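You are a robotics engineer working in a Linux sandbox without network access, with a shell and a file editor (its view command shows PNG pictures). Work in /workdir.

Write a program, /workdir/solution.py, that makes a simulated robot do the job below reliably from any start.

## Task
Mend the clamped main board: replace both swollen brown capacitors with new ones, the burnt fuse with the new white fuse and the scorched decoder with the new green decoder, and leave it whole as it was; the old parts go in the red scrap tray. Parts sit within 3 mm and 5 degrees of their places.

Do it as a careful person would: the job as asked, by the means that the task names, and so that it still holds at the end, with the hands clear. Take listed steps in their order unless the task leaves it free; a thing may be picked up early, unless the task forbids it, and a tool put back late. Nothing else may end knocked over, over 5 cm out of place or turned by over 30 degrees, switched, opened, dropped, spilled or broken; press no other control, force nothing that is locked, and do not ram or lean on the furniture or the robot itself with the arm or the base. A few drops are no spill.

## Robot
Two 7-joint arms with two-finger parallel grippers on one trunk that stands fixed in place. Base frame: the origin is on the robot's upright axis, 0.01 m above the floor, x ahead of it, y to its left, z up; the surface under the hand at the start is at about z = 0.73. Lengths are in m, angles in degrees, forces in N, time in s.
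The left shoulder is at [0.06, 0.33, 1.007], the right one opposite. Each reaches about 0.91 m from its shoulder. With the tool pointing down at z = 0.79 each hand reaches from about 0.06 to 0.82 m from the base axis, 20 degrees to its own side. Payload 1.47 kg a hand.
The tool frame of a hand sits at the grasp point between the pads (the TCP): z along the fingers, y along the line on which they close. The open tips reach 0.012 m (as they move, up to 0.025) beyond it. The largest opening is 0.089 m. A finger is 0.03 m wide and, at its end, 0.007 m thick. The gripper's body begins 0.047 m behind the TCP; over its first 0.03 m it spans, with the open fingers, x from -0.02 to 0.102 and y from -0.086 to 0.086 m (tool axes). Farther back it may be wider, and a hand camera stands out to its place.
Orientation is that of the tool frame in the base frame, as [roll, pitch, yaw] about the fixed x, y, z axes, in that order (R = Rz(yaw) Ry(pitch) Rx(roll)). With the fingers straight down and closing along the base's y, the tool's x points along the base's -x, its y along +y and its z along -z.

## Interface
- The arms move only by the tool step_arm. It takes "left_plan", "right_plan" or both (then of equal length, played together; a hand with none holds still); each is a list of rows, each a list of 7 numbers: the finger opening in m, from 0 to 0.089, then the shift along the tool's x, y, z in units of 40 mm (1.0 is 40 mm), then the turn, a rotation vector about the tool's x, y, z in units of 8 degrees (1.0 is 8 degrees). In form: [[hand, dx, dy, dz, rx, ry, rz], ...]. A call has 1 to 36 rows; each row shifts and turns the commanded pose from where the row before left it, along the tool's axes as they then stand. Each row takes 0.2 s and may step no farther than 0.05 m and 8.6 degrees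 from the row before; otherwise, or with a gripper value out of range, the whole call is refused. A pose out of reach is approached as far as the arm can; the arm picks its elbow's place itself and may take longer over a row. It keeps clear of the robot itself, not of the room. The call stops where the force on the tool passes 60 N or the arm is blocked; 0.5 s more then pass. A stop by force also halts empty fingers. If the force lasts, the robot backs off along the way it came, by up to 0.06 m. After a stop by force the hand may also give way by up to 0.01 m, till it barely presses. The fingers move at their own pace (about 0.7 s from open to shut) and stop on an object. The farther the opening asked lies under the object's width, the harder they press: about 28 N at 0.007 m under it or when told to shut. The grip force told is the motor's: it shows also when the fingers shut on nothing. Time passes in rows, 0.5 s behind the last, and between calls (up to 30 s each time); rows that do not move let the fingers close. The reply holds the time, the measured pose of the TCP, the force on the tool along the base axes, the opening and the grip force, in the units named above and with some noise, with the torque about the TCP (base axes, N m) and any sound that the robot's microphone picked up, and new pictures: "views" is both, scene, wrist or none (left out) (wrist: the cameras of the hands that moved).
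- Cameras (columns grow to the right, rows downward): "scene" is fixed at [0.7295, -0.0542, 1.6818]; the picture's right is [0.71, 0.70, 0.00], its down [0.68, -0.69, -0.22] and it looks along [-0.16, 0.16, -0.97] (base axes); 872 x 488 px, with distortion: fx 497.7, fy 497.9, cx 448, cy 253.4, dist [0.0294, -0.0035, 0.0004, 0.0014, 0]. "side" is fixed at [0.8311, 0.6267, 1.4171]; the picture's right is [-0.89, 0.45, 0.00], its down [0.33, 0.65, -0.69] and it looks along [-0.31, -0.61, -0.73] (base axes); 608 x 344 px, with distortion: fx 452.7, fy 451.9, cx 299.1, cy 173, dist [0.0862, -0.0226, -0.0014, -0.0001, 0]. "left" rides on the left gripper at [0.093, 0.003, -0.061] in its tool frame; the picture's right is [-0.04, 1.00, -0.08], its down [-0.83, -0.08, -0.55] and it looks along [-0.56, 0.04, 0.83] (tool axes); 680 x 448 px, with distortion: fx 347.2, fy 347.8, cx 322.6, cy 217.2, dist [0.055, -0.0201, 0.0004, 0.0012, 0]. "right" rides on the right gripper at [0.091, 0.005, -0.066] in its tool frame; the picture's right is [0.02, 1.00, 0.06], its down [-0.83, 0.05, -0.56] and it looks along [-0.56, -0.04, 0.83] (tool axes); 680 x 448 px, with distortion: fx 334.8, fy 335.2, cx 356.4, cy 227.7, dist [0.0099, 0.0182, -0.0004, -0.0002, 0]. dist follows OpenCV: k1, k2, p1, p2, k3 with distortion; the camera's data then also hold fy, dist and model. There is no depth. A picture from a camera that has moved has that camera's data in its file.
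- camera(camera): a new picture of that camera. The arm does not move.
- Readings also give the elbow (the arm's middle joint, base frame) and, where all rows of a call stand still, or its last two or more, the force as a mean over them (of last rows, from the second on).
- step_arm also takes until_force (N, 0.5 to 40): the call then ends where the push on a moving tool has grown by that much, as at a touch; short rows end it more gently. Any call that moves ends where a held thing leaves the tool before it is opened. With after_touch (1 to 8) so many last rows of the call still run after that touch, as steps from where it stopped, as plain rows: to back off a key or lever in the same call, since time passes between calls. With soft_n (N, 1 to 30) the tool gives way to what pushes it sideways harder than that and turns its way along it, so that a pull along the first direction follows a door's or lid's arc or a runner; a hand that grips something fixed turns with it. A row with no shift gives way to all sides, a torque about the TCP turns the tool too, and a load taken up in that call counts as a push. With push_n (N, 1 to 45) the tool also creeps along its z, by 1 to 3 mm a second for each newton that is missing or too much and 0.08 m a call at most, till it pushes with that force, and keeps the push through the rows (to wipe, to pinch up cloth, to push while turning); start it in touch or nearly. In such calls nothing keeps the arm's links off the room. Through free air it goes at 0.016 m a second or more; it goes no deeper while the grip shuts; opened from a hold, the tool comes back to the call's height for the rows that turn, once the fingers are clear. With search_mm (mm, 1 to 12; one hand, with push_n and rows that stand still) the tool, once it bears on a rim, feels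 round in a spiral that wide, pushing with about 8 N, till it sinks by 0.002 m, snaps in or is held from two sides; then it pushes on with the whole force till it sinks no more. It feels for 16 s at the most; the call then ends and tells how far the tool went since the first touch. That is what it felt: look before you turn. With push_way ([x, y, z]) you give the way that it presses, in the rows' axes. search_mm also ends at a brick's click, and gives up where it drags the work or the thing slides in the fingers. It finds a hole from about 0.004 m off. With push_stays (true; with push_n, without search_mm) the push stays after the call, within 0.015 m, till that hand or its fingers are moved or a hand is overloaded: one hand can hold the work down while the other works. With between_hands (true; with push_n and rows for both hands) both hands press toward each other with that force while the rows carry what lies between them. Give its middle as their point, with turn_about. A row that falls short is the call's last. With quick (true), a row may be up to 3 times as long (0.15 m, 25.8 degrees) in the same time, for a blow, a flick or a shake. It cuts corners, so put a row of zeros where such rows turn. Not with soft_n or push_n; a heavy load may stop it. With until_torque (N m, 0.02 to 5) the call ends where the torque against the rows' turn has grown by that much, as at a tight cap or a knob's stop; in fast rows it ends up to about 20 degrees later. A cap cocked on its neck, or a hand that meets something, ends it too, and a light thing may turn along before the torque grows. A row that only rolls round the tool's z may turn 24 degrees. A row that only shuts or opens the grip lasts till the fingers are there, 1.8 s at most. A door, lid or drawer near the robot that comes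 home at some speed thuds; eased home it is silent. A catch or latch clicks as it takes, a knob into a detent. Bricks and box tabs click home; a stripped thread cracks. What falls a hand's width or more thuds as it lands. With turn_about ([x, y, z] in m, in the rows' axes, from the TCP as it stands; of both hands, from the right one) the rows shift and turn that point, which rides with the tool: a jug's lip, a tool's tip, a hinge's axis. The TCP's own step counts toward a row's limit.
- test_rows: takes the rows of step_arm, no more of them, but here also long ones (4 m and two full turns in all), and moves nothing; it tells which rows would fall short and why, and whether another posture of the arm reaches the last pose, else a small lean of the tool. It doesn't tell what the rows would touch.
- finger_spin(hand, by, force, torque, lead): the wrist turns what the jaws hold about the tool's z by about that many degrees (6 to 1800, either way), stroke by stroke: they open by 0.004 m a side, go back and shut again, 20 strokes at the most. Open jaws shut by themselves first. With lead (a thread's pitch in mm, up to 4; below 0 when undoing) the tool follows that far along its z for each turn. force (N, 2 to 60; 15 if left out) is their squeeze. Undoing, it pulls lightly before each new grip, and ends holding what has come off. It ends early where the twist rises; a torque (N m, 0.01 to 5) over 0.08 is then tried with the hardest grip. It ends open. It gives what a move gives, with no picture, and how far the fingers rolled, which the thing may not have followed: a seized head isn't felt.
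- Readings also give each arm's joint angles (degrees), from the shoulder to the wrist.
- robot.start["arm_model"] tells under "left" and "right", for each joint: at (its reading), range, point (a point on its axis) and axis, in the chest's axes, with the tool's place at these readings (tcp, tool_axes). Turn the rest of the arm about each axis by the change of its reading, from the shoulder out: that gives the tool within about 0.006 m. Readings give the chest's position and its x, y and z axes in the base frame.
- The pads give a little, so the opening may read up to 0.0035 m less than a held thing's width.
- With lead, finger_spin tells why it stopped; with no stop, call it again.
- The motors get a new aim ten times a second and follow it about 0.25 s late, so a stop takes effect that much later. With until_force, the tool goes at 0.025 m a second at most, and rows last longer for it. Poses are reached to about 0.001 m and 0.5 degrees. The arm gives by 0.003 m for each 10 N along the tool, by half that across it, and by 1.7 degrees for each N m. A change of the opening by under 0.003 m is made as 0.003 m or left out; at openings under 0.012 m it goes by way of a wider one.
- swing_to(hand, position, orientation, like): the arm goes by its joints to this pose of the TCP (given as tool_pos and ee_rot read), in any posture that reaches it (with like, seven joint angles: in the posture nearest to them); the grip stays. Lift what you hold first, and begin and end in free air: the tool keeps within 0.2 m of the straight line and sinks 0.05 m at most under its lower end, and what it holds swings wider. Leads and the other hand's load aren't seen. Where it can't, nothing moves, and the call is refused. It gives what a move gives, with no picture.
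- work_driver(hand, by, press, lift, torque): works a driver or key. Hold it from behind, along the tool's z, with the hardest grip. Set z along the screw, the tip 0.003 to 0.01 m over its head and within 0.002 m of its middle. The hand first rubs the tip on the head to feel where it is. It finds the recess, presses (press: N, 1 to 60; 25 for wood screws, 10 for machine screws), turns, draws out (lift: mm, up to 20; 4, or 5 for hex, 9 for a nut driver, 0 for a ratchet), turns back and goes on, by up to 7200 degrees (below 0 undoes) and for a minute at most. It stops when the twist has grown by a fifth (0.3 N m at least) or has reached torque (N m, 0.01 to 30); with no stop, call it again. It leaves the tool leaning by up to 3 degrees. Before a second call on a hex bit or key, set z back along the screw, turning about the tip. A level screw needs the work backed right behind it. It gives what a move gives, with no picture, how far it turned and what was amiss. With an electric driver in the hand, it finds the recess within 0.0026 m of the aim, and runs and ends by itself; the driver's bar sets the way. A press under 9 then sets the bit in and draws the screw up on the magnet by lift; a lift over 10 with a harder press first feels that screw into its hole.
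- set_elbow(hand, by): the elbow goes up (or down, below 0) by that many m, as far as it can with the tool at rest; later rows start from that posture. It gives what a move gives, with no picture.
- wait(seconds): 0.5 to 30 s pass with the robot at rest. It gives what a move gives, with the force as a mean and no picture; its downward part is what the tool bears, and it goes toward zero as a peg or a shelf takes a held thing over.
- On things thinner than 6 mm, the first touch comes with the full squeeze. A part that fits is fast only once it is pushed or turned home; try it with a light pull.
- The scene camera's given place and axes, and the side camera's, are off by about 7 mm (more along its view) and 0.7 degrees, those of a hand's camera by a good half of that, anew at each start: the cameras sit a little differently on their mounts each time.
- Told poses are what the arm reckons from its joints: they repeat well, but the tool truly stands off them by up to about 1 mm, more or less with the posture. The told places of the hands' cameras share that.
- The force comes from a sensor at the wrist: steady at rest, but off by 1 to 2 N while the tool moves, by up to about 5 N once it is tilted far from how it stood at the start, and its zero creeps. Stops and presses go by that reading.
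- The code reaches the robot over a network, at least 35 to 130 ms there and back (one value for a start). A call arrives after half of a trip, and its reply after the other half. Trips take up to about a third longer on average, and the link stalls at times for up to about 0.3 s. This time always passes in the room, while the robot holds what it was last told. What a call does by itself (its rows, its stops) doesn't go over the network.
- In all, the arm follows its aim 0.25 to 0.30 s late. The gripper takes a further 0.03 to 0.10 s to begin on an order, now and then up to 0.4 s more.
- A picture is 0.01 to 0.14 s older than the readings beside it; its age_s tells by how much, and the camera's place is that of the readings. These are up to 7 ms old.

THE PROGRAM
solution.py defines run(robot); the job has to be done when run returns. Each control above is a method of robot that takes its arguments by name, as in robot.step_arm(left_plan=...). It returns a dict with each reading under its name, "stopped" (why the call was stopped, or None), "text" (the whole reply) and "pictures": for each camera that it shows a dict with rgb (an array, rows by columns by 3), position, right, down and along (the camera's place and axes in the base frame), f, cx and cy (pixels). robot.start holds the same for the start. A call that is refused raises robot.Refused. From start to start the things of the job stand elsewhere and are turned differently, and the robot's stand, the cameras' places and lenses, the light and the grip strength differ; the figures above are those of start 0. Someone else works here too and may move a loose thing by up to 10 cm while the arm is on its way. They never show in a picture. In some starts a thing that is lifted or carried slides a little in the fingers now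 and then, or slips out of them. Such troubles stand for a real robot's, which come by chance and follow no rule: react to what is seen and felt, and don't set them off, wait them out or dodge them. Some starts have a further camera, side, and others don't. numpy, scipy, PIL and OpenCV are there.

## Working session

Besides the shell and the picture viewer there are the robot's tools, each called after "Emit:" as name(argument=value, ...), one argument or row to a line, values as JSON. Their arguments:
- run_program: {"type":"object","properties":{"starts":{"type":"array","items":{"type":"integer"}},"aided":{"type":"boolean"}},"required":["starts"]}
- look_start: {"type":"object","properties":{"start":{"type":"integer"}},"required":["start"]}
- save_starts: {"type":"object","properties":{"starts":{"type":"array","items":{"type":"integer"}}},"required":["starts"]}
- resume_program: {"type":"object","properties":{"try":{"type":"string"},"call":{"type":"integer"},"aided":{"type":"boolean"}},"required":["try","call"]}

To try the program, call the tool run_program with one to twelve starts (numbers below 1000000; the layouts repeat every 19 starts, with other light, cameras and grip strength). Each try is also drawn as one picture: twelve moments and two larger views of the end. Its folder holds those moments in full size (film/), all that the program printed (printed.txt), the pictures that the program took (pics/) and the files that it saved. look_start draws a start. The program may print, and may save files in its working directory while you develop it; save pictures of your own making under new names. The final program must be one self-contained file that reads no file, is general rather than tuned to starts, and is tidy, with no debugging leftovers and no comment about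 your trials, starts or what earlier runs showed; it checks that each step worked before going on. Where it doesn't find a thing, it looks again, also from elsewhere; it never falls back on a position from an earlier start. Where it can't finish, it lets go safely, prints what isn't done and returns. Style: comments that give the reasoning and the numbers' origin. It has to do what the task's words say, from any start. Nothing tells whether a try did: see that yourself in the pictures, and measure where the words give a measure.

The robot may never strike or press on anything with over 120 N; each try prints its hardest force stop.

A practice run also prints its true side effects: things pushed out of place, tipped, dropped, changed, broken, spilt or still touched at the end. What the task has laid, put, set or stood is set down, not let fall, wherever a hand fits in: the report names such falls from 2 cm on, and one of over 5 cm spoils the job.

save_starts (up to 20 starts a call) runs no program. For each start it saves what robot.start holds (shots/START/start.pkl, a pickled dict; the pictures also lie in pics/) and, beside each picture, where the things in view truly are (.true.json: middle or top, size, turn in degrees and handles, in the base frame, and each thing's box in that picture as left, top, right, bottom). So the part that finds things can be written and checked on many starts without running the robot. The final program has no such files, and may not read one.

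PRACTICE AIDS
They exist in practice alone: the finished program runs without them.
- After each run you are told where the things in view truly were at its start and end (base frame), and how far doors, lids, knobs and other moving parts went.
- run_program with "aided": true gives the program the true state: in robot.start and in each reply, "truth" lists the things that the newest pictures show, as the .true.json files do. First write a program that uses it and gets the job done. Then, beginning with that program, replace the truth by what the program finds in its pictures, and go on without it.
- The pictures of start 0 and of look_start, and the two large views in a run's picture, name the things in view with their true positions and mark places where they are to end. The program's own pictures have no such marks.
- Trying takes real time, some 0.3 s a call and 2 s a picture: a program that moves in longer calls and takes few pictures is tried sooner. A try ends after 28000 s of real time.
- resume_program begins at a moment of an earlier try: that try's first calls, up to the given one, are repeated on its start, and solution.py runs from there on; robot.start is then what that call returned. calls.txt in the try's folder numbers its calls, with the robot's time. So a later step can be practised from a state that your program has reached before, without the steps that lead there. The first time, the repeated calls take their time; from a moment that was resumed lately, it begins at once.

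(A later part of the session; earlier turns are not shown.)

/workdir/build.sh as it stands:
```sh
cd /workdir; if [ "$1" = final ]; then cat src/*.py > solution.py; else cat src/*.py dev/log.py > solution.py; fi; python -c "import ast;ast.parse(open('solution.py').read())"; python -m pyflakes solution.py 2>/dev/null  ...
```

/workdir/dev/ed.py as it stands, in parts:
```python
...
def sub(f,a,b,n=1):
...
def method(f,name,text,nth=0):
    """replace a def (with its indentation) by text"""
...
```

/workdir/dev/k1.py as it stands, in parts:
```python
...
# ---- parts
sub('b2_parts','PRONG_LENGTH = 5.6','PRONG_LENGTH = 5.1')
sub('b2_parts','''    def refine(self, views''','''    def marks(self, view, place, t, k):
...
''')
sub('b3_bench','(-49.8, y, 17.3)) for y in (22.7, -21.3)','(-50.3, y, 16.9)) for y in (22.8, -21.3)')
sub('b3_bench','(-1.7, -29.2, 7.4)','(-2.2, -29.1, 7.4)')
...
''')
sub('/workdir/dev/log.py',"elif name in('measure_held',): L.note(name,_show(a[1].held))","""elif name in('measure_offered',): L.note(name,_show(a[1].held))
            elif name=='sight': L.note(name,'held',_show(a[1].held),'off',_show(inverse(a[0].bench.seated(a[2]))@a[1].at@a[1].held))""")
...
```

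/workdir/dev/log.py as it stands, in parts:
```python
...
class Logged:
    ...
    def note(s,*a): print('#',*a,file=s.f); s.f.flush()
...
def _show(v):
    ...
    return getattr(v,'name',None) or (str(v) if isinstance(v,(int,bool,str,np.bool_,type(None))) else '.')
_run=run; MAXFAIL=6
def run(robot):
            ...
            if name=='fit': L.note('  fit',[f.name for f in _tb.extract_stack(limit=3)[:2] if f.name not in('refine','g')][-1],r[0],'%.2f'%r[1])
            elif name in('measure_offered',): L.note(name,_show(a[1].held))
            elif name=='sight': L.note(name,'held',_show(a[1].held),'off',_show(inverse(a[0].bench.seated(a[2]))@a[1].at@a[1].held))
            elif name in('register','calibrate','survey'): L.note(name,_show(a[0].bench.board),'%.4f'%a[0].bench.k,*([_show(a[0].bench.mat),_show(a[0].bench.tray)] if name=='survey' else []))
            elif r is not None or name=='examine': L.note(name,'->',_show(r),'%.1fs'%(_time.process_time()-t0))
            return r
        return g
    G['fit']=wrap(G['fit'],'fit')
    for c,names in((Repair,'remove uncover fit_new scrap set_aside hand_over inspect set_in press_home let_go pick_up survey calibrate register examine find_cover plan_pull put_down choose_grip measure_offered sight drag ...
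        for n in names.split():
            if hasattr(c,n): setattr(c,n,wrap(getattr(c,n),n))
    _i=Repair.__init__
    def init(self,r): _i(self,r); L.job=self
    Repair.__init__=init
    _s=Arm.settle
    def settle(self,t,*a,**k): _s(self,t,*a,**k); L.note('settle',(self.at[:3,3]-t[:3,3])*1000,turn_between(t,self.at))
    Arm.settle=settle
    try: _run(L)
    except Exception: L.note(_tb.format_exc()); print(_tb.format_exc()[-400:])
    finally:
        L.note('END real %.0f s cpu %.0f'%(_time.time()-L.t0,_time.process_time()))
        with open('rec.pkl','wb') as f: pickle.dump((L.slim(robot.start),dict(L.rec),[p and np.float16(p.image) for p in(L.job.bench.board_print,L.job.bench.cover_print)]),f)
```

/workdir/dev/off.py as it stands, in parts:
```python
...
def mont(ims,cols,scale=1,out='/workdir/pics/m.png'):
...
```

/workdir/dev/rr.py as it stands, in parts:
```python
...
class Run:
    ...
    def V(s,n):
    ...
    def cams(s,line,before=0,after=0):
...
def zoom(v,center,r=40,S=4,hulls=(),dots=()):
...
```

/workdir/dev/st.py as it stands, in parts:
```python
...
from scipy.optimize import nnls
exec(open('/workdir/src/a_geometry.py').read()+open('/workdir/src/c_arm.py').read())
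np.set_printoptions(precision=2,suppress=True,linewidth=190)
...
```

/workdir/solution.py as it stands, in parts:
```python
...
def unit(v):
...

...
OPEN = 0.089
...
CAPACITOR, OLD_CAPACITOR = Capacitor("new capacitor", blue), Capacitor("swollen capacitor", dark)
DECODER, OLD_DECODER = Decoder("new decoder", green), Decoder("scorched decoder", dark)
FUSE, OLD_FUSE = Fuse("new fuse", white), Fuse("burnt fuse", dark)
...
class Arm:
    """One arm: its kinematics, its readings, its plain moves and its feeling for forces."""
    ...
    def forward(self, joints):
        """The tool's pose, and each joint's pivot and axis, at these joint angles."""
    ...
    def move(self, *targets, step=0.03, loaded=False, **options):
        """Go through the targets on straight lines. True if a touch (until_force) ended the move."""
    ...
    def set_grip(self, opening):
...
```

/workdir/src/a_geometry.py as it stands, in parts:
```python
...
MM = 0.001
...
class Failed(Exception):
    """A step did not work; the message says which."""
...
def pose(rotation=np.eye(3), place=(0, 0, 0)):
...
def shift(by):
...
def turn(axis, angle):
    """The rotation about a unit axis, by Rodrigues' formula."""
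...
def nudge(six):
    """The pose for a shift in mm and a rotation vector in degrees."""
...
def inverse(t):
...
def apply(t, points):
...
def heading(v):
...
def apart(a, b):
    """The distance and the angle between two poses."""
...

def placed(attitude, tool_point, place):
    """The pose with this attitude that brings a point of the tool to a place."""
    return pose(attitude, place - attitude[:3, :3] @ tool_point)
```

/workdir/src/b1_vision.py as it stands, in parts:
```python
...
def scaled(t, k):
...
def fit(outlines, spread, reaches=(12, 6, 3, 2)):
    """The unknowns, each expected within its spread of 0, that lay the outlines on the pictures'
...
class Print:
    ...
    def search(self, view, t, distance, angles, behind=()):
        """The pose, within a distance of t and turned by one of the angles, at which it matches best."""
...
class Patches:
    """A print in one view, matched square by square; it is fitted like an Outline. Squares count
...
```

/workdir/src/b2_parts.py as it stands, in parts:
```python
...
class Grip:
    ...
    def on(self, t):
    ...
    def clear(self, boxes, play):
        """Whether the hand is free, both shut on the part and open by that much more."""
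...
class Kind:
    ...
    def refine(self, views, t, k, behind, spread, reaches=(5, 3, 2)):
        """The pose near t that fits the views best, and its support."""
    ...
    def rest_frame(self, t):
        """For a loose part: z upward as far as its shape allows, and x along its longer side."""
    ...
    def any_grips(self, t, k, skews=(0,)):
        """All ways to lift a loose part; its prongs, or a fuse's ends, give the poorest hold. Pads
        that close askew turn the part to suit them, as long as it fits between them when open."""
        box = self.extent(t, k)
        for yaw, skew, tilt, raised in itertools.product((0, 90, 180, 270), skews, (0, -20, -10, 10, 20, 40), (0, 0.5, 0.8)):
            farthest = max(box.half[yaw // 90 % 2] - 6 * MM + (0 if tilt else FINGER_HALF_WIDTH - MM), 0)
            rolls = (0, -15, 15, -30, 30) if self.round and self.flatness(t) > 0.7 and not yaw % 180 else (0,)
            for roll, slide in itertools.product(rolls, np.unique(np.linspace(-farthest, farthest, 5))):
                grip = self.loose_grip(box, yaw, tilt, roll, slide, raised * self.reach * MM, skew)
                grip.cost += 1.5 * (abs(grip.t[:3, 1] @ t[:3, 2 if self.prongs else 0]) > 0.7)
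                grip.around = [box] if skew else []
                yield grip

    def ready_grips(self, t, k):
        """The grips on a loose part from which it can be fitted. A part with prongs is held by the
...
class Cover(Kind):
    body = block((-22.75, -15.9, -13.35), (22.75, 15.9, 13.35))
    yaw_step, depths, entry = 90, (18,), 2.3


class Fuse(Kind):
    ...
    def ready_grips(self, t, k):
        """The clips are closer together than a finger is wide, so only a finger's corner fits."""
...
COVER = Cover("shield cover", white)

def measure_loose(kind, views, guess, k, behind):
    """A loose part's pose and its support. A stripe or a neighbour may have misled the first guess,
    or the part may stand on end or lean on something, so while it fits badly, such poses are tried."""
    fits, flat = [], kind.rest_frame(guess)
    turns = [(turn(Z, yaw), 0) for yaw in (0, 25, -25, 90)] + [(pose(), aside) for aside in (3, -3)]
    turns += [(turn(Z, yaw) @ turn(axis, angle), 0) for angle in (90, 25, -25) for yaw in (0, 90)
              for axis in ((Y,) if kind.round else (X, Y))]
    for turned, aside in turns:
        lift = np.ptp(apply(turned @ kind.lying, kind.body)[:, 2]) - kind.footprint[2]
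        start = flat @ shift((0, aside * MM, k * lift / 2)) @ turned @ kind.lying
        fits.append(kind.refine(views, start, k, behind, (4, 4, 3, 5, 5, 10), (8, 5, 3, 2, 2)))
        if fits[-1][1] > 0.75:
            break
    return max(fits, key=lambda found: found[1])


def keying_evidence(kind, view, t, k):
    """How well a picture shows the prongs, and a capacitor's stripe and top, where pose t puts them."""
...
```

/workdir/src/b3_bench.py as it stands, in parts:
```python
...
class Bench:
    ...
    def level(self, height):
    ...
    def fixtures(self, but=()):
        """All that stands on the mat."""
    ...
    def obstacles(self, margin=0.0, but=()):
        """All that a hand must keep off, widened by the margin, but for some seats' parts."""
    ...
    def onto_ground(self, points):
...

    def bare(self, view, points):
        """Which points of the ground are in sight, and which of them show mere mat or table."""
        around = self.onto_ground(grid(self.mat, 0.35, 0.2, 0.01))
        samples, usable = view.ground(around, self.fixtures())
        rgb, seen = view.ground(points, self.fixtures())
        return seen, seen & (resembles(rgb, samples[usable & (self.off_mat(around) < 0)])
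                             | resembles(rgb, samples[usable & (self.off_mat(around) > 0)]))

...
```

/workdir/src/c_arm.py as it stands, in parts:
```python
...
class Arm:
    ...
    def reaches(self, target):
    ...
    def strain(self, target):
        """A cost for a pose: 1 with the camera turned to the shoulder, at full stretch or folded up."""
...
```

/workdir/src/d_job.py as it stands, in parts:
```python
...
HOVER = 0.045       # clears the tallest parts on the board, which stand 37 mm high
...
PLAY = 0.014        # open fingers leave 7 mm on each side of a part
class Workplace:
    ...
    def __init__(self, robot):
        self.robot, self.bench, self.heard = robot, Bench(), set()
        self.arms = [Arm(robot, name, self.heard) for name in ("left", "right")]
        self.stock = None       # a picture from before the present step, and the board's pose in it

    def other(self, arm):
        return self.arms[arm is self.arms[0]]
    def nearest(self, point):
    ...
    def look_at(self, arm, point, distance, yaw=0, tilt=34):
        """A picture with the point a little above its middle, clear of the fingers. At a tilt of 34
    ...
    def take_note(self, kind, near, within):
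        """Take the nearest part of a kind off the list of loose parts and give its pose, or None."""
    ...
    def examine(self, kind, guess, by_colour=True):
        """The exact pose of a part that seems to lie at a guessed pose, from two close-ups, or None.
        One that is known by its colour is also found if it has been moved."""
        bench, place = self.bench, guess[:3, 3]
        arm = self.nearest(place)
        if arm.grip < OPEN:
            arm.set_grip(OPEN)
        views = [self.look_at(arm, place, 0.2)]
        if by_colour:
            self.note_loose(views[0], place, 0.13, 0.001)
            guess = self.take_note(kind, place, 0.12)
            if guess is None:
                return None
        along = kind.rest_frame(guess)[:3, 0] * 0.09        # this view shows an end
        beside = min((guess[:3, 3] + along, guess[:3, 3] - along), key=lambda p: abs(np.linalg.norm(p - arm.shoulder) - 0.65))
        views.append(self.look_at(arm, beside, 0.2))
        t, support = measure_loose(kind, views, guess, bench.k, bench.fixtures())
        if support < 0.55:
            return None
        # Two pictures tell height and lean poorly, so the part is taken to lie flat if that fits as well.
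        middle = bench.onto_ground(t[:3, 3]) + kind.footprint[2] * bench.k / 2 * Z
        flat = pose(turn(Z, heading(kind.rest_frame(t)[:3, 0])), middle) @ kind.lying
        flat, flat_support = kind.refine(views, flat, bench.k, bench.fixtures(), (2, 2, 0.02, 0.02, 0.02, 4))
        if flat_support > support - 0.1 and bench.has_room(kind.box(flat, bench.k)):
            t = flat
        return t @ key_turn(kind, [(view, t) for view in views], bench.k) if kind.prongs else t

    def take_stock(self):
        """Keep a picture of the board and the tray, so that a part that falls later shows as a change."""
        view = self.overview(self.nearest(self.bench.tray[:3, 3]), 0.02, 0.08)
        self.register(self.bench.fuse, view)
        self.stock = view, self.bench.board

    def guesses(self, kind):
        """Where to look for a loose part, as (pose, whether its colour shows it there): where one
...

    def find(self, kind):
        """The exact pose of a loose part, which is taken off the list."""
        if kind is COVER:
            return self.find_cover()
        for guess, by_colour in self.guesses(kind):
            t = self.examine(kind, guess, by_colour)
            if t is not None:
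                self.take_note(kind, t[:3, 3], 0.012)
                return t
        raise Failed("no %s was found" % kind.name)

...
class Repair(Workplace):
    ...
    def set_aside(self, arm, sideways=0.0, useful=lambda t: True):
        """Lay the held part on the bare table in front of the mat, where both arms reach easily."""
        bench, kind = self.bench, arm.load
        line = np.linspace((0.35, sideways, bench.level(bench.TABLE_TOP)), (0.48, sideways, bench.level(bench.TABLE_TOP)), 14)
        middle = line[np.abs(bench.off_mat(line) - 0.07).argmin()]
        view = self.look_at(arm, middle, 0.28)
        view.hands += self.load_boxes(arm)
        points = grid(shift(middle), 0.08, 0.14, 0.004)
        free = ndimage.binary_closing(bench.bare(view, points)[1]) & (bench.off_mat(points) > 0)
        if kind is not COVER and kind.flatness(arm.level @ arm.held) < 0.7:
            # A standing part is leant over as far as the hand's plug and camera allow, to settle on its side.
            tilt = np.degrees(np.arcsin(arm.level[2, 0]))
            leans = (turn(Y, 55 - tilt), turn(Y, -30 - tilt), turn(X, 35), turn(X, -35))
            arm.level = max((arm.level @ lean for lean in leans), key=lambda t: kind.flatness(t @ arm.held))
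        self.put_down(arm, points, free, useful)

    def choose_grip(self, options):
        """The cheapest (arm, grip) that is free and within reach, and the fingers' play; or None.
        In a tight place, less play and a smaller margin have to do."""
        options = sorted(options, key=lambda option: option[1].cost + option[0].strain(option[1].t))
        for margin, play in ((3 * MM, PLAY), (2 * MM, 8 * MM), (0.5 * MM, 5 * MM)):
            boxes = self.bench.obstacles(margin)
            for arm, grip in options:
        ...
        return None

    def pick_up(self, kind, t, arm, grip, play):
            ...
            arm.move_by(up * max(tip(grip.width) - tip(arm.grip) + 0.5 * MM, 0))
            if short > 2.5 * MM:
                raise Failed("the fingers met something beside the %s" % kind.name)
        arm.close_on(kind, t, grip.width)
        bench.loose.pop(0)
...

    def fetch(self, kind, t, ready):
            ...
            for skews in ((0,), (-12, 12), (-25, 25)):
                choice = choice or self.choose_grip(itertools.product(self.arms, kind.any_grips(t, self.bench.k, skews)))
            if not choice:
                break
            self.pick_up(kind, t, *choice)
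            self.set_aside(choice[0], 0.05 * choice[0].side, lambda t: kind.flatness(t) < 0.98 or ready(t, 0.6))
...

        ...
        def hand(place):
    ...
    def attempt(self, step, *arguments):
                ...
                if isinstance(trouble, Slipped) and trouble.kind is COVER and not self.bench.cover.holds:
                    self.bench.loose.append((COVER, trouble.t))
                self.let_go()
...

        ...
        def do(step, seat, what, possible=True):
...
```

```bash
cd /workdir/dev && python - <<'E'
from ed import *
# leaning
sub('a_geometry','''def placed(attitude''','''def leans(hand):
    """A hand leant over each way as far as its plug and its camera allow above a table."""
    tilt = np.degrees(np.arcsin(hand[2, 0]))
    return [hand @ lean for lean in (turn(Y, 55 - tilt), turn(Y, -30 - tilt), turn(X, 35), turn(X, -35))]


def placed(attitude''')
sub('d_job','''        if kind is not COVER and kind.flatness(arm.level @ arm.held) < 0.7:
            # A standing part is leant over as far as the hand's plug and camera allow, to settle on its side.
            tilt = np.degrees(np.arcsin(arm.level[2, 0]))
            leans = (turn(Y, 55 - tilt), turn(Y, -30 - tilt), turn(X, 35), turn(X, -35))
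            arm.level = max((arm.level @ lean for lean in leans), key=lambda t: kind.flatness(t @ arm.held))
''','''        if kind.flatness(arm.level @ arm.held) < 0.7:       # it is leant over, to settle on another face
            arm.level = max(leans(arm.level), key=lambda t: kind.flatness(t @ arm.held))
''')
sub('b2_parts','''                grip.around = [box] if skew else []
''','''                if self.flatness(t) < 0.7:
                    grip.cost -= 8 * max(self.flatness(hand @ inverse(grip.t) @ t) for hand in leans(grip.t))
                grip.around = [box] if skew else []
''')
sub('b2_parts','''    yaw_step, depths, entry = 90, (18,), 2.3
''','''    yaw_step, depths, reach, entry = 90, (18,), 8, 2.3

    def flatness(self, t):
        """Only the right way up will do."""
        return (1 + t[2, 2]) / 2
''')
method('b2_parts','measure_loose','''
def measure_loose(kind, views, guess, k, behind):
    """A loose part's pose and its support. A stripe or a neighbour may have misled the first guess,
    or the part may stand on end or lean on something, so while it fits badly, such poses are tried,
    and then edges are sought farther off."""
    fits, flat = [], kind.rest_frame(guess)
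    turns = [(turn(Z, yaw), 0) for yaw in (0, 25, -25, 90)] + [(pose(), aside) for aside in (3, -3)]
    turns += [(turn(Z, yaw) @ turn(axis, angle), 0) for angle in (90, 25, -25) for yaw in (0, 90)
              for axis in ((Y,) if kind.round else (X, Y))]
    for farther, (turned, aside) in itertools.product(((), (20, 14)), turns):
        lift = np.ptp(apply(turned @ kind.lying, kind.body)[:, 2]) - kind.footprint[2]
        start = flat @ shift((0, aside * MM, k * lift / 2)) @ turned @ kind.lying
        fits.append(kind.refine(views, start, k, behind, (4, 4, 3, 5, 5, 10), (*farther, 8, 5, 3, 2, 2)))
        if fits[-1][1] > 0.75:
            break
    return max(fits, key=lambda found: found[1])
''')
sub('b3_bench','''    def bare(self''','''    def laid_flat(self, kind, t):
        """The pose of a part that lies flat on the ground under pose t."""
        middle = self.onto_ground(t[:3, 3]) + kind.footprint[2] * self.k / 2 * Z
        return pose(turn(Z, heading(kind.rest_frame(t)[:3, 0])), middle) @ kind.lying

    def bare(self''')
sub('d_job','''        bench, place = self.bench, guess[:3, 3]
        arm = self.nearest(place)
''','''        bench, guess = self.bench, self.bench.laid_flat(kind, guess)
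        place, arm = guess[:3, 3], self.nearest(guess[:3, 3])
''')
sub('d_job','''        middle = bench.onto_ground(t[:3, 3]) + kind.footprint[2] * bench.k / 2 * Z
        flat = pose(turn(Z, heading(kind.rest_frame(t)[:3, 0])), middle) @ kind.lying
        flat, flat_support = kind.refine(views, flat, bench.k, bench.fixtures(), (2, 2, 0.02, 0.02, 0.02, 4))
''','''        flat, flat_support = kind.refine(views, bench.laid_flat(kind, t), bench.k, bench.fixtures(),
                                         (2, 2, 0.02, 0.02, 0.02, 4))
''')
method('d_job','find','''
    def find(self, kind):
        """The exact pose of a loose part, which is taken off the list."""
        for guess, by_colour in self.guesses(kind):
            t = self.examine_cover(guess) if kind is COVER else self.examine(kind, guess, by_colour)
            if t is not None:
                self.take_note(kind, t[:3, 3], 1 if kind is COVER else 0.012)
                return t
        raise Failed("no %s was found" % kind.name)
''')
method('d_job','find_cover','')
sub('d_job','''    def take_stock(self''','''    def examine_cover(self, guess):
        """The pose of the cover near a guessed one, or None. It is known by the print on its top. If
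        only its outline is found, it has tumbled over: its top faces down, or aside as in the guess."""
        bench, lid, t = self.bench, shift(COVER.size[2] / 2 * Z), guess
        for distance, within, angles in ((0.2, 0.02, range(-12, 13, 4)), (0.28, 0.11, range(0, 360, 5)),
                                         (0.2, 0.02, range(0, 360, 5))):
            t = bench.laid_flat(COVER, t)
            view = self.look_at(self.nearest(t[:3, 3]), t[:3, 3], distance)
            rough = bench.cover_print.search(view, scaled(t, bench.k) @ lid, within, angles)
            x, support = fit([Patches(view, bench.cover_print, lambda x: rough @ nudge(x))],
                             (2.5, 2.5, 0.05, 0.05, 0.05, 4), (6, 3, 2))
            if support > 0.3:
                t = scaled(rough @ nudge(x) @ inverse(lid), 1 / bench.k)
                if distance < 0.25:
                    return t
        t = self.examine(COVER, guess, by_colour=False)
        return t if t is None or t[:3, 2] @ (guess[:3, 2] - 3 * Z) > 0 else t @ turn(X, 180)

    def take_stock(self''')
sub('d_job','self.bench.loose.append((COVER, trouble.t))','self.bench.loose.append((COVER, self.bench.laid_flat(COVER, trouble.t)))')
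sub('d_job','''            if kind is COVER:
                options = [(arm, grip.on(t)) for arm in self.arms for grip in fitters[arm]]
            else:
                options = [(arm, grip) for arm in self.arms for grip in kind.ready_grips(t, bench.k)
                           if fitters[self.other(arm) if kind.prongs else arm] and kind.flatness(t) > 0.7]
''','''            if kind.flatness(t) < 0.7:
                return None
            if kind is COVER:
                options = [(arm, grip.on(t)) for arm in self.arms for grip in fitters[arm]]
            else:
                options = [(arm, grip) for arm in self.arms for grip in kind.ready_grips(t, bench.k)
                           if fitters[self.other(arm) if kind.prongs else arm]]
''')
method('d_job','choose_grip','''
    def choose_grip(self, options, last_resort=False):
        """The cheapest (arm, grip) that is free and within reach and has not failed before, and the
        fingers' play; or None. In a tight place, less play and a smaller margin have to do."""
        options = sorted(options, key=lambda option: option[1].cost + option[0].strain(option[1].t))
        for margin, play in ((3 * MM, PLAY), (2 * MM, 8 * MM), (0.5 * MM, 5 * MM))[:2 + last_resort]:
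            boxes = self.bench.obstacles(margin)
            for arm, grip in options:
                if (grip.clear(boxes, play) and arm.reaches(grip.t) and arm.reaches(shift(HOVER * Z) @ grip.t)
                        and not any(np.less(apart(grip.t, t), (3 * MM, 8)).all() for t in self.blocked)):
                    return arm, grip, play
        return None
''')
sub('d_job','''                choice = choice or self.choose_grip(itertools.product(self.arms, kind.any_grips(t, self.bench.k, skews)))
            if not choice:
                break
''','''                choice = self.choose_grip(itertools.product(self.arms, kind.any_grips(t, self.bench.k, skews)), True)
                if choice:
                    break
            else:
                break
''')
sub('d_job','''            if short > 2.5 * MM:
''','''            if short > 2.5 * MM:
                self.blocked.append(grip.t)
''')
sub('d_job','''and the board's pose in it
''','''and the board's pose in it
        self.blocked = []       # poses that a hand could not get to, because its fingers met something
''')
E
grep -n "^# ---" -B4 ../src/d_job.py | tail -8; cd ..; W=150 ./lg 020_start15 843 852 a; grep -n . runs/020_start15/calls.txt | sed -n '575,600p' | cut -c1-80 | tail -22; ls runs/019_start10; cat dev/st.py | head -30
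```

```text
2-
3:# ---------------------------------------------------------------- moving about and looking
--
395-                self.take_note(kind, t[:3, 3], 1 if kind is COVER else 0.012)
396-                return t
397-        raise Failed("no %s was found" % kind.name)
398-
399:# ---------------------------------------------------------------- the repair
843:601 904.2 st L 1 [582.8 32.9 805.3] F [-0.9 1.7 2.2] w 0 
844:602 905.9 st L 4 [582.4 32.2 869.2] F [0.1 0.7 -0.2] w 0 
845:603 908 sw L 0 [349.6 380.4 970.1] F [0.1 0.8 -0.3] w 0 [-9 -35 0 148 0 67 -9] 
846:# >> set_aside (right -0.17)
847:604 909.3 st R 2 [598.1 -27.8 883.7] F [-0.2 0 -0.5] w 42 
848:605 912.3 sw R 0 [389.9 -174.3 944.6] F [-0.2 -0.2 -0.1] w 0 [25 -29 0 152 0 42 1] stopped (right hand): the held thing left the tool thud
849:# FAILED in set_aside the shield cover has slipped away
850:# >> let_go ()
851:606 913.9 sw R 0 [350.4 -380.2 969.6] F [-0.4 0.1 -0.2] w 0 [-9 -35 0 148 0 67 -9] 
852:# >> uncover (seat:cover)
579:579 875.6 s step_arm
580:580 877.8 s swing_to
581:581 878.8 s step_arm
582:582 878.9 s camera
583:583 880.6 s step_arm
584:584 882.3 s step_arm
585:585 883.1 s step_arm
586:586 883.9 s step_arm
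587:587 885.1 s step_arm
588:588 888.1 s swing_to
589:589 889.1 s step_arm
590:590 889.1 s camera
591:591 893.0 s step_arm
592:592 894.5 s step_arm
593:593 895.4 s step_arm
594:594 896.1 s step_arm
595:595 896.9 s step_arm
596:596 897.7 s step_arm
597:597 898.5 s step_arm
598:598 900.1 s step_arm
599:599 902.7 s step_arm
600:600 903.5 s step_arm
calls.txt
film
film.png
printed.txt
solution.py
import pickle,numpy as np
from scipy.optimize import nnls
exec(open('/workdir/src/a_geometry.py').read()+open('/workdir/src/c_arm.py').read())
np.set_printoptions(precision=2,suppress=True,linewidth=190)
D=pickle.load(open('/workdir/runs/007_start4/stiff.pkl','rb'))
class R: start=pickle.load(open('/workdir/shots/4/start.pkl','rb'))
A={n:Arm(R,n) for n in('left','right')}
rows=[];b=[]
for n,aim,at,q,F,M in D:
    t,p,ax=A[n].forward(q); J=np.vstack([np.cross(ax,t[:3,3]-p).T,ax.T])
    tau=J.T@np.r_[F,M]
    W=np.array([1000]*3+[57.3*3]*3)
    rows.append(J*tau*W[:,None]); b.append(np.r_[at[:3,3]-aim[:3,3],np.radians(aim[:3,:3]@turn_between(aim,at))]*W)
c,_=nnls(np.vstack(rows),np.concatenate(b)); print(c*1000)
for r,y,d in list(zip(rows,b,D))[::3]: print(y,r@c,d[3])
print()
for n,aim,at,q,F,M in D:
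    if F[2]<5: continue
    t,p,ax=A[n].forward(q); J=np.vstack([np.cross(ax,t[:3,3]-p).T,ax.T])
    tau=J.T@np.r_[F,M]
    dq=np.degrees(np.linalg.pinv(J)@np.r_[at[:3,3]-aim[:3,3],np.radians(aim[:3,:3]@turn_between(aim,at))])
    print(dq[[1,3,5,4]],tau[[1,3,5,4]])
```

```bash
cd /workdir/dev && python - <<'E'
from ed import *
sub('d_job','''kind.name)

# ---------------------------------------------------------------- the repair


''','''kind.name)


# ---------------------------------------------------------------- the repair

''')
sub('/workdir/dev/log.py','examine find_cover','examine examine_cover')
sub('/workdir/dev/log.py','''    try: _run(L)
''','''    if DROP:
        rng=np.random.default_rng(int(abs(robot.start['left_tool_pos'][0])*1e4)+DROP); left={}; _w=Arm.swing
        def swing(self,target,joints,halvings=3):
            k=self.load
            if k:
                left[k]=left.get(k,rng.integers(1,4 if k in(CAPACITOR,DECODER) else 3 if k is not FUSE else 2))-1
                if left[k]==0:
                    q=self.joints+(joints-self.joints)*rng.uniform(.05,.9); _w(self,self.forward(q)[0],q); self.load=None; self.grip=min(self.width+.012,OPEN)
                    L.note('DROP',k.name,_show(self.at))
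                    self.move(shift(unit(target[:3,3]-self.aim[:3,3])*[.04,.04,0])@self.aim@nudge([0,0,0,*rng.normal(0,10,3)]),step=.012,loaded=True)
                    self.set_grip(0); self.load=k; self.move(self.aim)
            _w(self,target,joints,halvings)
        Arm.swing=swing
    try: _run(L)
''')
sub('/workdir/dev/log.py','_run=run; MAXFAIL=6','_run=run')
sub('/workdir/build.sh','cat src/*.py dev/log.py > solution.py;','cat src/*.py dev/log.py > solution.py; echo "DROP=${1:-0}; MAXFAIL=18 if DROP else 10" >> solution.py;')
E
cd ..; sh build.sh 1; tail -1 solution.py
```

```text
DROP=1; MAXFAIL=18 if DROP else 10
```

Emit:
run_program(
  starts=[1,2,3,5],
)

```text
start 1: the program ran to its end; ended at 1235 s after 815 calls; force stops 0; side effects: the hand isn't clear of mb decoder old; picture: runs/021_start1/film.png
truly, at the start (base frame, m): clamped main board middle [0.616, -0.095, 0.771], turned -86.0 degrees; new blue capacitor middle [0.673, 0.147, 0.763], turned -66.0 degrees; new blue capacitor middle [0.653, 0.084, 0.763], turned 75.0 degrees; new white fuse middle [0.584, 0.019, 0.755], turned -144.0 degrees; new green decoder middle [0.475, -0.01, 0.752], turned -163.0 degrees; tin shield cover middle [0.637, -0.142, 0.795], turned -86.0 degrees; swollen brown capacitor middle [0.584, -0.032, 0.796], turned -86.0 degrees; swollen brown capacitor middle [0.641, -0.028, 0.796], turned -86.0 degrees; burnt fuse middle [0.578, -0.096, 0.787], turned -86.0 degrees; red scrap tray top [0.666, -0.352, 0.756], turned -83.0 degrees; slate work mat middle [0.612, -0.114, 0.754], turned -83.0 degrees; red scrap tray middle [0.666, -0.352, 0.765], turned -83.0 degrees
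truly, at the end (base frame, m): clamped main board middle [0.615, -0.095, 0.771], turned -86.0 degrees; new blue capacitor middle [0.64, -0.028, 0.797], turned -87.0 degrees; new blue capacitor middle [0.583, -0.032, 0.796], turned -86.0 degrees; new white fuse middle [0.577, -0.095, 0.786], turned 94.0 degrees; new green decoder middle [0.471, -0.008, 0.748], turned -167.0 degrees; tin shield cover middle [0.491, -0.261, 0.765], turned -151.0 degrees; swollen brown capacitor middle [0.679, -0.32, 0.774], turned -66.0 degrees; swollen brown capacitor middle [0.661, -0.352, 0.767], turned -87.0 degrees; burnt fuse middle [0.655, -0.386, 0.759], turned 94.0 degrees; scorched decoder middle [0.636, -0.141, 0.793], turned -86.0 degrees; red scrap tray top [0.666, -0.352, 0.756], turned -83.0 degrees; slate work mat middle [0.612, -0.114, 0.754], turned -83.0 degrees; red scrap tray middle [0.666, -0.352, 0.765], turned -83.0 degrees; blue cloth middle [0.573, -0.557, 0.765], its own corners [[0.703, -0.605, 0.745], [0.657, -0.53, 0.745], [0.509, -0.495, 0.745], [0.442, -0.639, 0.766]], 28% lying open
Trouble: the swollen capacitor has slipped away
Trouble: the new capacitor has slipped away
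Trouble: the burnt fuse has slipped away
Trouble: the new fuse has slipped away
Trouble: the shield cover has slipped away
Trouble: the right hand missed the shield cover
Trouble: the right hand missed the shield cover
Trouble: the right hand missed the shield cover
Trouble: the right hand missed the shield cover
Trouble: the hands cannot both get at the scorched decoder
Trouble: the hands cannot both get at the scorched decoder
Trouble: the hands cannot both get at the scorched decoder
Trouble: the hands cannot both get at the scorched decoder
Trouble: the hands cannot both get at the scorched decoder
Trouble: the right hand missed the shield cover
Trouble: the right hand missed the shield cover
Trouble: the right hand missed the shield cover
Trouble: the right hand missed the shield cover
"solution.py", line 1740, in fetch_new
    arm = self.fetch(kind, self.find(kind), ready)
  File "solution.py", line 1716, in fetch
    self.pick_up(kind, t, *choice)
    ~~~~~~~~~~~~^^^^^^^^^^^^^^^^^^
  File "solution.py", line 2055, in g
    if L.fails>MAXFAIL: raise RuntimeError('too many failures')
                        ^^^^^^^^^^^^^^^^^^^^^^^^^^^^^^^^^^^^^^^
RuntimeError: too many failures

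start 2: the program ran to its end; ended at 1252 s after 773 calls; force stops 0; side effects: mb fuse old was dropped, not set down; mb fuse was dropped, not set down; picture: runs/021_start2/film.png
truly, at the start (base frame, m): clamped main board middle [0.66, -0.006, 0.764], turned -88.0 degrees; new blue capacitor middle [0.822, 0.246, 0.749], turned 71.0 degrees; new blue capacitor middle [0.801, 0.136, 0.749], turned 3.0 degrees; new white fuse middle [0.656, 0.331, 0.749], turned 44.0 degrees; new green decoder middle [0.56, 0.147, 0.742], turned -178.0 degrees; tin shield cover middle [0.679, -0.051, 0.787], turned -88.0 degrees; swollen brown capacitor middle [0.632, 0.055, 0.788], turned -88.0 degrees; swollen brown capacitor middle [0.687, 0.057, 0.788], turned -88.0 degrees; burnt fuse middle [0.625, -0.005, 0.779], turned -88.0 degrees; red scrap tray top [0.669, -0.215, 0.75], turned -96.0 degrees; red scrap tray middle [0.669, -0.215, 0.761], turned -96.0 degrees; slate work mat middle [0.67, 0.017, 0.748], turned -96.0 degrees; blue cloth middle [0.592, -0.488, 0.759], its own corners [[0.716, -0.55, 0.739], [0.679, -0.47, 0.739], [0.535, -0.419, 0.739], [0.453, -0.554, 0.761]], 28% lying open
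truly, at the end (base frame, m): clamped main board middle [0.659, -0.006, 0.764], turned -89.0 degrees; new blue capacitor middle [0.687, 0.056, 0.789], turned -90.0 degrees; new blue capacitor middle [0.632, 0.055, 0.788], turned -89.0 degrees; new white fuse middle [0.616, 0.226, 0.749], turned -13.0 degrees; new green decoder middle [0.677, -0.051, 0.785], turned -90.0 degrees; tin shield cover middle [0.677, -0.051, 0.787], turned -89.0 degrees; swollen brown capacitor middle [0.706, -0.188, 0.761], turned -93.0 degrees; swollen brown capacitor middle [0.667, -0.214, 0.761], turned 78.0 degrees; burnt fuse middle [0.688, -0.183, 0.753], turned -89.0 degrees; scorched decoder middle [0.638, -0.253, 0.754], turned -37.0 degrees; red scrap tray top [0.669, -0.215, 0.75], turned -96.0 degrees; blue cloth middle [0.592, -0.488, 0.759], its own corners [[0.716, -0.55, 0.739], [0.679, -0.47, 0.739], [0.535, -0.419, 0.739], [0.453, -0.554, 0.761]], 28% lying open; red scrap tray middle [0.669, -0.215, 0.761], turned -96.0 degrees
Trouble: the swollen capacitor has slipped away
Trouble: the left hand missed the swollen capacitor
Trouble: the fingers met something beside the swollen capacitor
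Trouble: the new capacitor has slipped away
Trouble: the burnt fuse has slipped away
Trouble: the new fuse has slipped away
Trouble: a place could not be viewed
Trouble: a place could not be viewed
Trouble: a place could not be viewed
Trouble: a place could not be viewed
Trouble: the shield cover has slipped away
Trouble: the scorched decoder has slipped away
Trouble: the new decoder has slipped away
Trouble: the left hand missed the new decoder
Not done: fitting the new fuse

start 3: the program ran to its end; ended at 1880 s after 1215 calls; force stops 0; side effects: mb decoder old was dropped, not set down; picture: runs/021_start3/film.png
truly, at the start (base frame, m): clamped main board middle [0.6, -0.016, 0.771], turned -88.0 degrees; new blue capacitor middle [0.682, 0.216, 0.763], turned -125.0 degrees; new blue capacitor middle [0.706, 0.153, 0.755], turned 25.0 degrees; new white fuse middle [0.5, 0.207, 0.755], turned 71.0 degrees; new green decoder middle [0.507, -0.041, 0.756], turned 0.0 degrees; tin shield cover middle [0.619, -0.062, 0.795], turned -88.0 degrees; swollen brown capacitor middle [0.57, 0.048, 0.796], turned -88.0 degrees; swollen brown capacitor middle [0.627, 0.05, 0.796], turned -88.0 degrees; burnt fuse middle [0.562, -0.015, 0.786], turned -88.0 degrees; red scrap tray top [0.622, -0.264, 0.756], turned -88.0 degrees; red scrap tray middle [0.622, -0.264, 0.767], turned -88.0 degrees; slate work mat middle [0.59, -0.023, 0.754], turned -88.0 degrees
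truly, at the end (base frame, m): clamped main board middle [0.599, -0.015, 0.771], turned -88.0 degrees; new blue capacitor middle [0.569, 0.049, 0.797], turned -89.0 degrees; new blue capacitor middle [0.626, 0.051, 0.797], turned -87.0 degrees; new white fuse middle [0.562, -0.014, 0.786], turned -88.0 degrees; new green decoder middle [0.619, -0.062, 0.792], turned -88.0 degrees; tin shield cover middle [0.619, -0.062, 0.795], turned -88.0 degrees; swollen brown capacitor middle [0.648, -0.266, 0.767], turned -107.0 degrees; swollen brown capacitor middle [0.603, -0.25, 0.767], turned -122.0 degrees; burnt fuse middle [0.623, -0.286, 0.759], turned -167.0 degrees; scorched decoder middle [0.626, -0.305, 0.763], turned -52.0 degrees; red scrap tray top [0.622, -0.264, 0.756], turned -88.0 degrees; blue cloth middle [0.581, -0.535, 0.765], its own corners [[0.712, -0.579, 0.745], [0.665, -0.505, 0.745], [0.515, -0.474, 0.745], [0.452, -0.619, 0.766]], 28% lying open; red scrap tray middle [0.622, -0.264, 0.767], turned -88.0 degrees
Trouble: the swollen capacitor has slipped away
Trouble: the new capacitor has slipped away
Trouble: the left hand missed the new capacitor
Trouble: the new capacitor did not go in
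Trouble: the burnt fuse has slipped away
Trouble: the new fuse has slipped away
Trouble: the fingers met something beside the new fuse
Trouble: the new fuse cannot be gripped where it lies
Trouble: the shield cover has slipped away
Trouble: the fingers met something beside the shield cover
Trouble: the fingers met something beside the shield cover
Trouble: the shield cover cannot be gripped where it lies
Trouble: the scorched decoder has slipped away
Trouble: the new decoder has slipped away
The board is mended.

start 5: the program ran to its end; ended at 1581 s after 1054 calls; force stops 0; side effects: mb board is still touched; picture: runs/021_start5/film.png
truly, at the start (base frame, m): clamped main board middle [0.604, -0.097, 0.769], turned -87.0 degrees; new blue capacitor middle [0.702, 0.081, 0.761], turned 175.0 degrees; new blue capacitor middle [0.757, 0.146, 0.754], turned 167.0 degrees; new white fuse middle [0.56, 0.212, 0.754], turned -111.0 degrees; new green decoder middle [0.542, 0.102, 0.755], turned 58.0 degrees; tin shield cover middle [0.623, -0.142, 0.792], turned -87.0 degrees; swollen brown capacitor middle [0.574, -0.036, 0.793], turned -87.0 degrees; swollen brown capacitor middle [0.629, -0.033, 0.793], turned -87.0 degrees; burnt fuse middle [0.568, -0.097, 0.784], turned -87.0 degrees; red scrap tray top [0.606, -0.297, 0.755], turned -94.0 degrees; red scrap tray middle [0.606, -0.297, 0.766], turned -94.0 degrees; slate work mat middle [0.601, -0.062, 0.752], turned -95.0 degrees
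truly, at the end (base frame, m): clamped main board middle [0.606, -0.096, 0.769], turned -87.0 degrees; new blue capacitor middle [0.576, -0.035, 0.793], turned -87.0 degrees; new blue capacitor middle [0.632, -0.032, 0.793], turned -87.0 degrees; new white fuse middle [0.43, -0.05, 0.746], turned -170.0 degrees; new green decoder middle [0.542, 0.102, 0.755], turned 58.0 degrees; tin shield cover middle [0.514, -0.123, 0.767], turned 177.0 degrees; swollen brown capacitor middle [0.635, -0.342, 0.765], turned 120.0 degrees; swollen brown capacitor middle [0.607, -0.278, 0.766], turned -90.0 degrees; burnt fuse middle [0.533, -0.16, 0.754], turned -121.0 degrees; scorched decoder middle [0.636, -0.213, 0.77], turned -161.0 degrees; red scrap tray top [0.606, -0.297, 0.755], turned -95.0 degrees; red scrap tray middle [0.606, -0.297, 0.766], turned -95.0 degrees; slate work mat middle [0.6, -0.062, 0.752], turned -94.0 degrees; blue cloth middle [0.545, -0.557, 0.764], its own corners [[0.671, -0.613, 0.744], [0.631, -0.535, 0.744], [0.485, -0.49, 0.744], [0.409, -0.629, 0.765]], 28% lying open
Trouble: the swollen capacitor has slipped away
Trouble: the new capacitor has slipped away
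Trouble: the burnt fuse has slipped away
Trouble: no burnt fuse was found
Trouble: no burnt fuse was found
Trouble: the burnt fuse cannot be gripped where it lies
Trouble: the burnt fuse cannot be gripped where it lies
Trouble: the new fuse has slipped away
Trouble: the new fuse cannot be gripped where it lies
Trouble: the new fuse cannot be gripped where it lies
Trouble: the new fuse cannot be gripped where it lies
Trouble: the new fuse cannot be gripped where it lies
Trouble: the shield cover has slipped away
Trouble: the right hand missed the shield cover
Trouble: the right hand missed the shield cover
Trouble: the right hand missed the shield cover
Trouble: the right hand missed the shield cover
Trouble: the scorched decoder has slipped away
^^^^^^^^^^^^^^^^^^^^^^^^^^^^^^^^^^^^^^^^^^^^^^^^^^^^^^^^^^^^^^^^^^^^^^^^^^^^^^^^^^^^^^^^^
  File "solution.py", line 1716, in fetch
    self.pick_up(kind, t, *choice)
    ~~~~~~~~~~~~^^^^^^^^^^^^^^^^^^
  File "solution.py", line 2055, in g
    if L.fails>MAXFAIL: raise RuntimeError('too many failures')
                        ^^^^^^^^^^^^^^^^^^^^^^^^^^^^^^^^^^^^^^^
RuntimeError: too many failures
```

```bash
cd /workdir; for s in 1 2 3 5; do echo "== $s"; grep -n "DROP\|FAILED" runs/021_start$s/log.txt | grep -v "slipped away" | sed 's/# //; s/FAILED in //' | cut -c1-95; done
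```

```text
== 1
104:DROP swollen capacitor T([649.0 -51.7 890.1] [-178.0 -1.0 -24.0])
329:DROP new capacitor T([509.1 18.4 932.5] [150.0 -14.0 -38.0])
701:DROP burnt fuse T([584.5 -196.9 855.9] [-175.0 -25.0 63.0])
798:DROP new fuse T([456.5 -48.2 998.1] [180.0 -16.0 37.0])
936:DROP shield cover T([618.8 -148.2 895.4] [-176.0 18.0 -76.0])
1009:pick_up the right hand missed the shield cover
1083:pick_up the right hand missed the shield cover
1155:pick_up the right hand missed the shield cover
1228:pick_up the right hand missed the shield cover
1238:plan_pull the hands cannot both get at the scorched decoder
1242:plan_pull the hands cannot both get at the scorched decoder
1245:plan_pull the hands cannot both get at the scorched decoder
1248:plan_pull the hands cannot both get at the scorched decoder
1251:plan_pull the hands cannot both get at the scorched decoder
1323:pick_up the right hand missed the shield cover
1394:pick_up the right hand missed the shield cover
1464:pick_up the right hand missed the shield cover
1536:pick_up the right hand missed the shield cover
1606:pick_up the right hand missed the shield cover
== 2
103:DROP swollen capacitor T([688.1 -21.2 887.5] [177.0 -21.0 49.0])
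146:pick_up the left hand missed the swollen capacitor
196:pick_up the fingers met something beside the swollen capacitor
425:DROP new capacitor T([462.8 49.7 865.0] [-168.0 16.0 -24.0])
712:DROP burnt fuse T([623.9 -162.9 866.4] [178.0 -22.0 43.0])
796:DROP new fuse T([631.7 222.8 845.7] [-175.0 -7.0 -14.0])
805:examine a place could not be viewed
808:examine a place could not be viewed
811:examine a place could not be viewed
814:examine a place could not be viewed
854:DROP shield cover T([636.1 -79.4 926.8] [-169.0 12.0 -63.0])
936:DROP scorched decoder T([624.3 -248.7 884.2] [-168.0 -19.0 -24.0])
1047:DROP new decoder T([472.1 32.7 858.5] [178.0 -2.0 -79.0])
1087:pick_up the left hand missed the new decoder
== 3
165:DROP swollen capacitor T([573.7 20.9 888.2] [-180.0 -12.0 30.0])
293:DROP new capacitor T([388.4 45.2 868.9] [-161.0 -9.0 56.0])
471:pick_up the left hand missed the new capacitor
677:set_in the new capacitor did not go in
911:DROP burnt fuse T([570.1 -147.8 862.0] [-178.0 -23.0 57.0])
1002:DROP new fuse T([550.8 78.2 864.5] [180.0 -38.0 83.0])
1059:pick_up the fingers met something beside the new fuse
1092:fit_new the new fuse cannot be gripped where it lies
1260:DROP shield cover T([413.9 -149.9 926.0] [-176.0 -4.0 14.0])
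1293:pick_up the fingers met something beside the shield cover
1432:pick_up the fingers met something beside the shield cover
1714:uncover the shield cover cannot be gripped where it lies
1792:DROP scorched decoder T([593.5 -310.2 877.1] [-168.0 3.0 -60.0])
1905:DROP new decoder T([411.1 0.9 873.2] [-157.0 27.0 -35.0])
== 5
105:DROP swollen capacitor T([601.9 -224.6 906.8] [-172.0 -22.0 -8.0])
323:DROP new capacitor T([403.1 67.5 944.5] [-175.0 -11.0 -60.0])
654:DROP burnt fuse T([566.2 -146.2 861.1] [-176.0 -32.0 77.0])
698:remove no burnt fuse was found
736:remove no burnt fuse was found
798:remove the burnt fuse cannot be gripped where it lies
832:remove the burnt fuse cannot be gripped where it lies
879:DROP new fuse T([521.3 169.3 911.4] [174.0 2.0 43.0])
1024:fit_new the new fuse cannot be gripped where it lies
1156:fit_new the new fuse cannot be gripped where it lies
1287:fit_new the new fuse cannot be gripped where it lies
1414:fit_new the new fuse cannot be gripped where it lies
1457:DROP shield cover T([421.8 -174.2 929.3] [-178.0 -10.0 19.0])
1545:pick_up the right hand missed the shield cover
1570:pick_up the right hand missed the shield cover
1593:pick_up the right hand missed the shield cover
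1616:pick_up the right hand missed the shield cover
1659:DROP scorched decoder T([618.6 -199.0 881.1] [-167.0 11.0 -66.0])
1730:pick_up the right hand missed the scorched decoder
```

```bash
cd /workdir; cat > ev <<'E'
# ev RUN FROM TO : events only
sed -n "$2,$3{=;p}" runs/$1/log.txt | paste -d: - - | grep -E "^[0-9]+:#|camera|TOUCH|thud" | grep -vE "settle|fit (measure_loose|register|measure_held)|choose_grip|register|let_go" | sed 's/# *//; s/\.0\b//g; s/shield //; s/new //' | cut -c1-${W:-150}
E
chmod +x ev; ./ev 021_start1 936 1010; echo; ./ev 021_start5 1457 1546; echo; ./ev 021_start3 1260 1500 | grep -v "camera\|fit ex"
```

```text
936:DROP cover T([618.8 -148.2 895.4] [-176 18 -76])
940:FAILED in set_aside the cover has slipped away
943:>> uncover (seat:cover)
945:611 camera right
946:fit examine_cover [0.1 0.1 -0 -0 -0 1] 0.23
948:613 camera right
949:fit examine_cover [-0.1 0.1 0 0 0 -1.4] 0.45
951:615 camera right
952:fit examine_cover [-0 -0.2 -0 -0 0 -1] 0.21
955:618 camera right
957:620 camera right
994:fit examine [-0.6 0.1 0 -0 -0 1] 0.73
995:examine -> T([590.4 -145.7 791.5] [2 2 -89]) 1.6s
996:examine_cover -> T([590.4 -145.7 791.5] [-178 2 -89]) 4.1s
998:>> pick_up (cover T([590.4 -145.7 791.5] [-178 2 -89]) right Grip(T([604.4 -146.1 808.3] [178 22 180]) 59.4 c-0.6) 0.014)
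1002:624 camera right
1003:fit pick_up [-0.1 0 0.1 -0 -0 -0.1] 0.27
1009:FAILED in pick_up the right hand missed the cover

1457:DROP cover T([421.8 -174.2 929.3] [-178 -10 19])
1458:924 1382.1 st R 3  [427.8 -142.4 929.7] F [-0.9 -0.7 -1.1] w 51.8  thud
1461:FAILED in put_down the cover has slipped away
1464:>> uncover (seat:cover)
1466:929 camera right
1467:fit examine_cover [0 0 0 0 0 0] 0.00
1469:931 camera right
1470:fit examine_cover [0 -0.1 -0 -0 -0 -0.2] 0.38
1472:933 camera right
1473:fit examine_cover [0.4 0.4 -0 -0 0 0.9] 0.19
1476:936 camera right
1479:939 camera right
1516:examine -> None 1.9s
1518:941 camera right
1521:spot_fallen -> (T([527.3 -121.1 767.3] [0 0 90]) T([485.3 -127.1 759.6] [0 0 120]) T([510.5 -158.3 767.3] [0 0 50])) 0.8s
1523:943 camera right
1524:fit examine_cover [2.6 0.1 0 -0 -0 0.4] 0.28
1526:945 camera right
1527:fit examine_cover [-0 -0.1 -0 0 -0 0.8] 0.65
1529:947 camera right
1530:fit examine_cover [0.2 -0 -0 -0 0 -0.5] 0.35
1531:examine_cover -> T([481.5 -121.2 759.6] [-0 0 85]) 2.3s
1533:>> pick_up (cover T([481.5 -121.2 759.6] [-0 0 85]) right Grip(T([481.5 -121.2 781.9] [180 0 85]) 40 c0) 0.014)
1537:951 camera right
1538:fit pick_up [0.1 0.3 -0.3 0 -0 -0.2] 0.07
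1545:FAILED in pick_up the right hand missed the cover

1260:DROP cover T([413.9 -149.9 926] [-176 -4 14])
1261:807 1243.9 st R 3  [425.3 -121.5 925.5] F [0.4 0.5 -0.1] w 53.4  thud
1264:FAILED in put_down the cover has slipped away
1267:>> uncover (seat:cover)
1278:examine_cover -> T([514 -104.4 768.8] [0 0 18]) 2.9s
1280:>> pick_up (cover T([514 -104.4 768.8] [0 0 18]) left Grip(T([514 -104.4 791.6] [-180 0 18]) 41.4 c0.8) 0.014)
1287:fit pick_up [0.2 -0.2 -0 0 0 -0.9] 0.13
1290:825 1271.9 st L 20 until_=3 [514.4 -105.1 830.5] F [0.2 0.4 1.6] w 55.4 stopped in row 4 (left hand): TOUCH 
1293:FAILED in pick_up the fingers met something beside the cover
1298:>> uncover (seat:cover)
1351:examine -> None 1.6s
1356:spot_fallen -> (T([526.3 -110.6 768.8] [0 0 120]) T([495.1 -138.2 768.8] [0 0 160]) T([534.7 -151.4 768.8] [0 0 100])) 0.8s
1406:examine -> None 1.6s
1416:examine_cover -> T([513.5 -104.6 768.8] [-0 0 18]) 2.4s
1418:>> pick_up (cover T([513.5 -104.6 768.8] [-0 0 18]) right Grip(T([503.3 -107.9 786.4] [180 10 18]) 41.4 c0.2) 0.014)
1423:fit pick_up [-0.1 0.3 -0.1 -0 -0 0.9] 0.03
1429:870 1338.6 st R 20 until_=3 [503.8 -108.4 813.2] F [0.7 0.2 1.2] w 55.4 stopped in row 9 (right hand): TOUCH 
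1432:FAILED in pick_up the fingers met something beside the cover
1437:>> uncover (seat:cover)
1489:examine -> None 1.4s
1494:spot_fallen -> (T([526.1 -109.4 768.8] [0 0 120]) T([496.1 -138.2 768.8] [0 0 160]) T([536.9 -150.2 768.8] [0 0 100])) 0.7s
```

```bash
cd /workdir/dev; cat > v1.py <<'E'
# v1.py ZOOM R COLS run:n:x,y,z ...
from rr import *
ims=[];RS={}
for a in sys.argv[4:]:
    name,n,p=a.split(':'); r=RS.setdefault(name,None) or Run(name); RS[name]=r
    for n in n.split(','): ims.append(zoom(r.V(int(n)),np.array(eval(p))/1000,int(sys.argv[2]),int(sys.argv[1])))
mont(ims,int(sys.argv[3]))
E
python v1.py 1 150 5 021_start1:611,613,620:590,-146,791 021_start5:945,947:514,-123,767 021_start3:$(python - <<'E'
from rr import *
print(*Run('021_start3').cams(1278,2),sep=',')
E
):514,-104,769; grep -h "fit find_cover" ../runs/0{16,20}*/log.txt | awk '{print $NF}' | tr '\n' ' '
```

```text
1.00 1.00 1.00 1.00 1.00 1.00 1.00 
```

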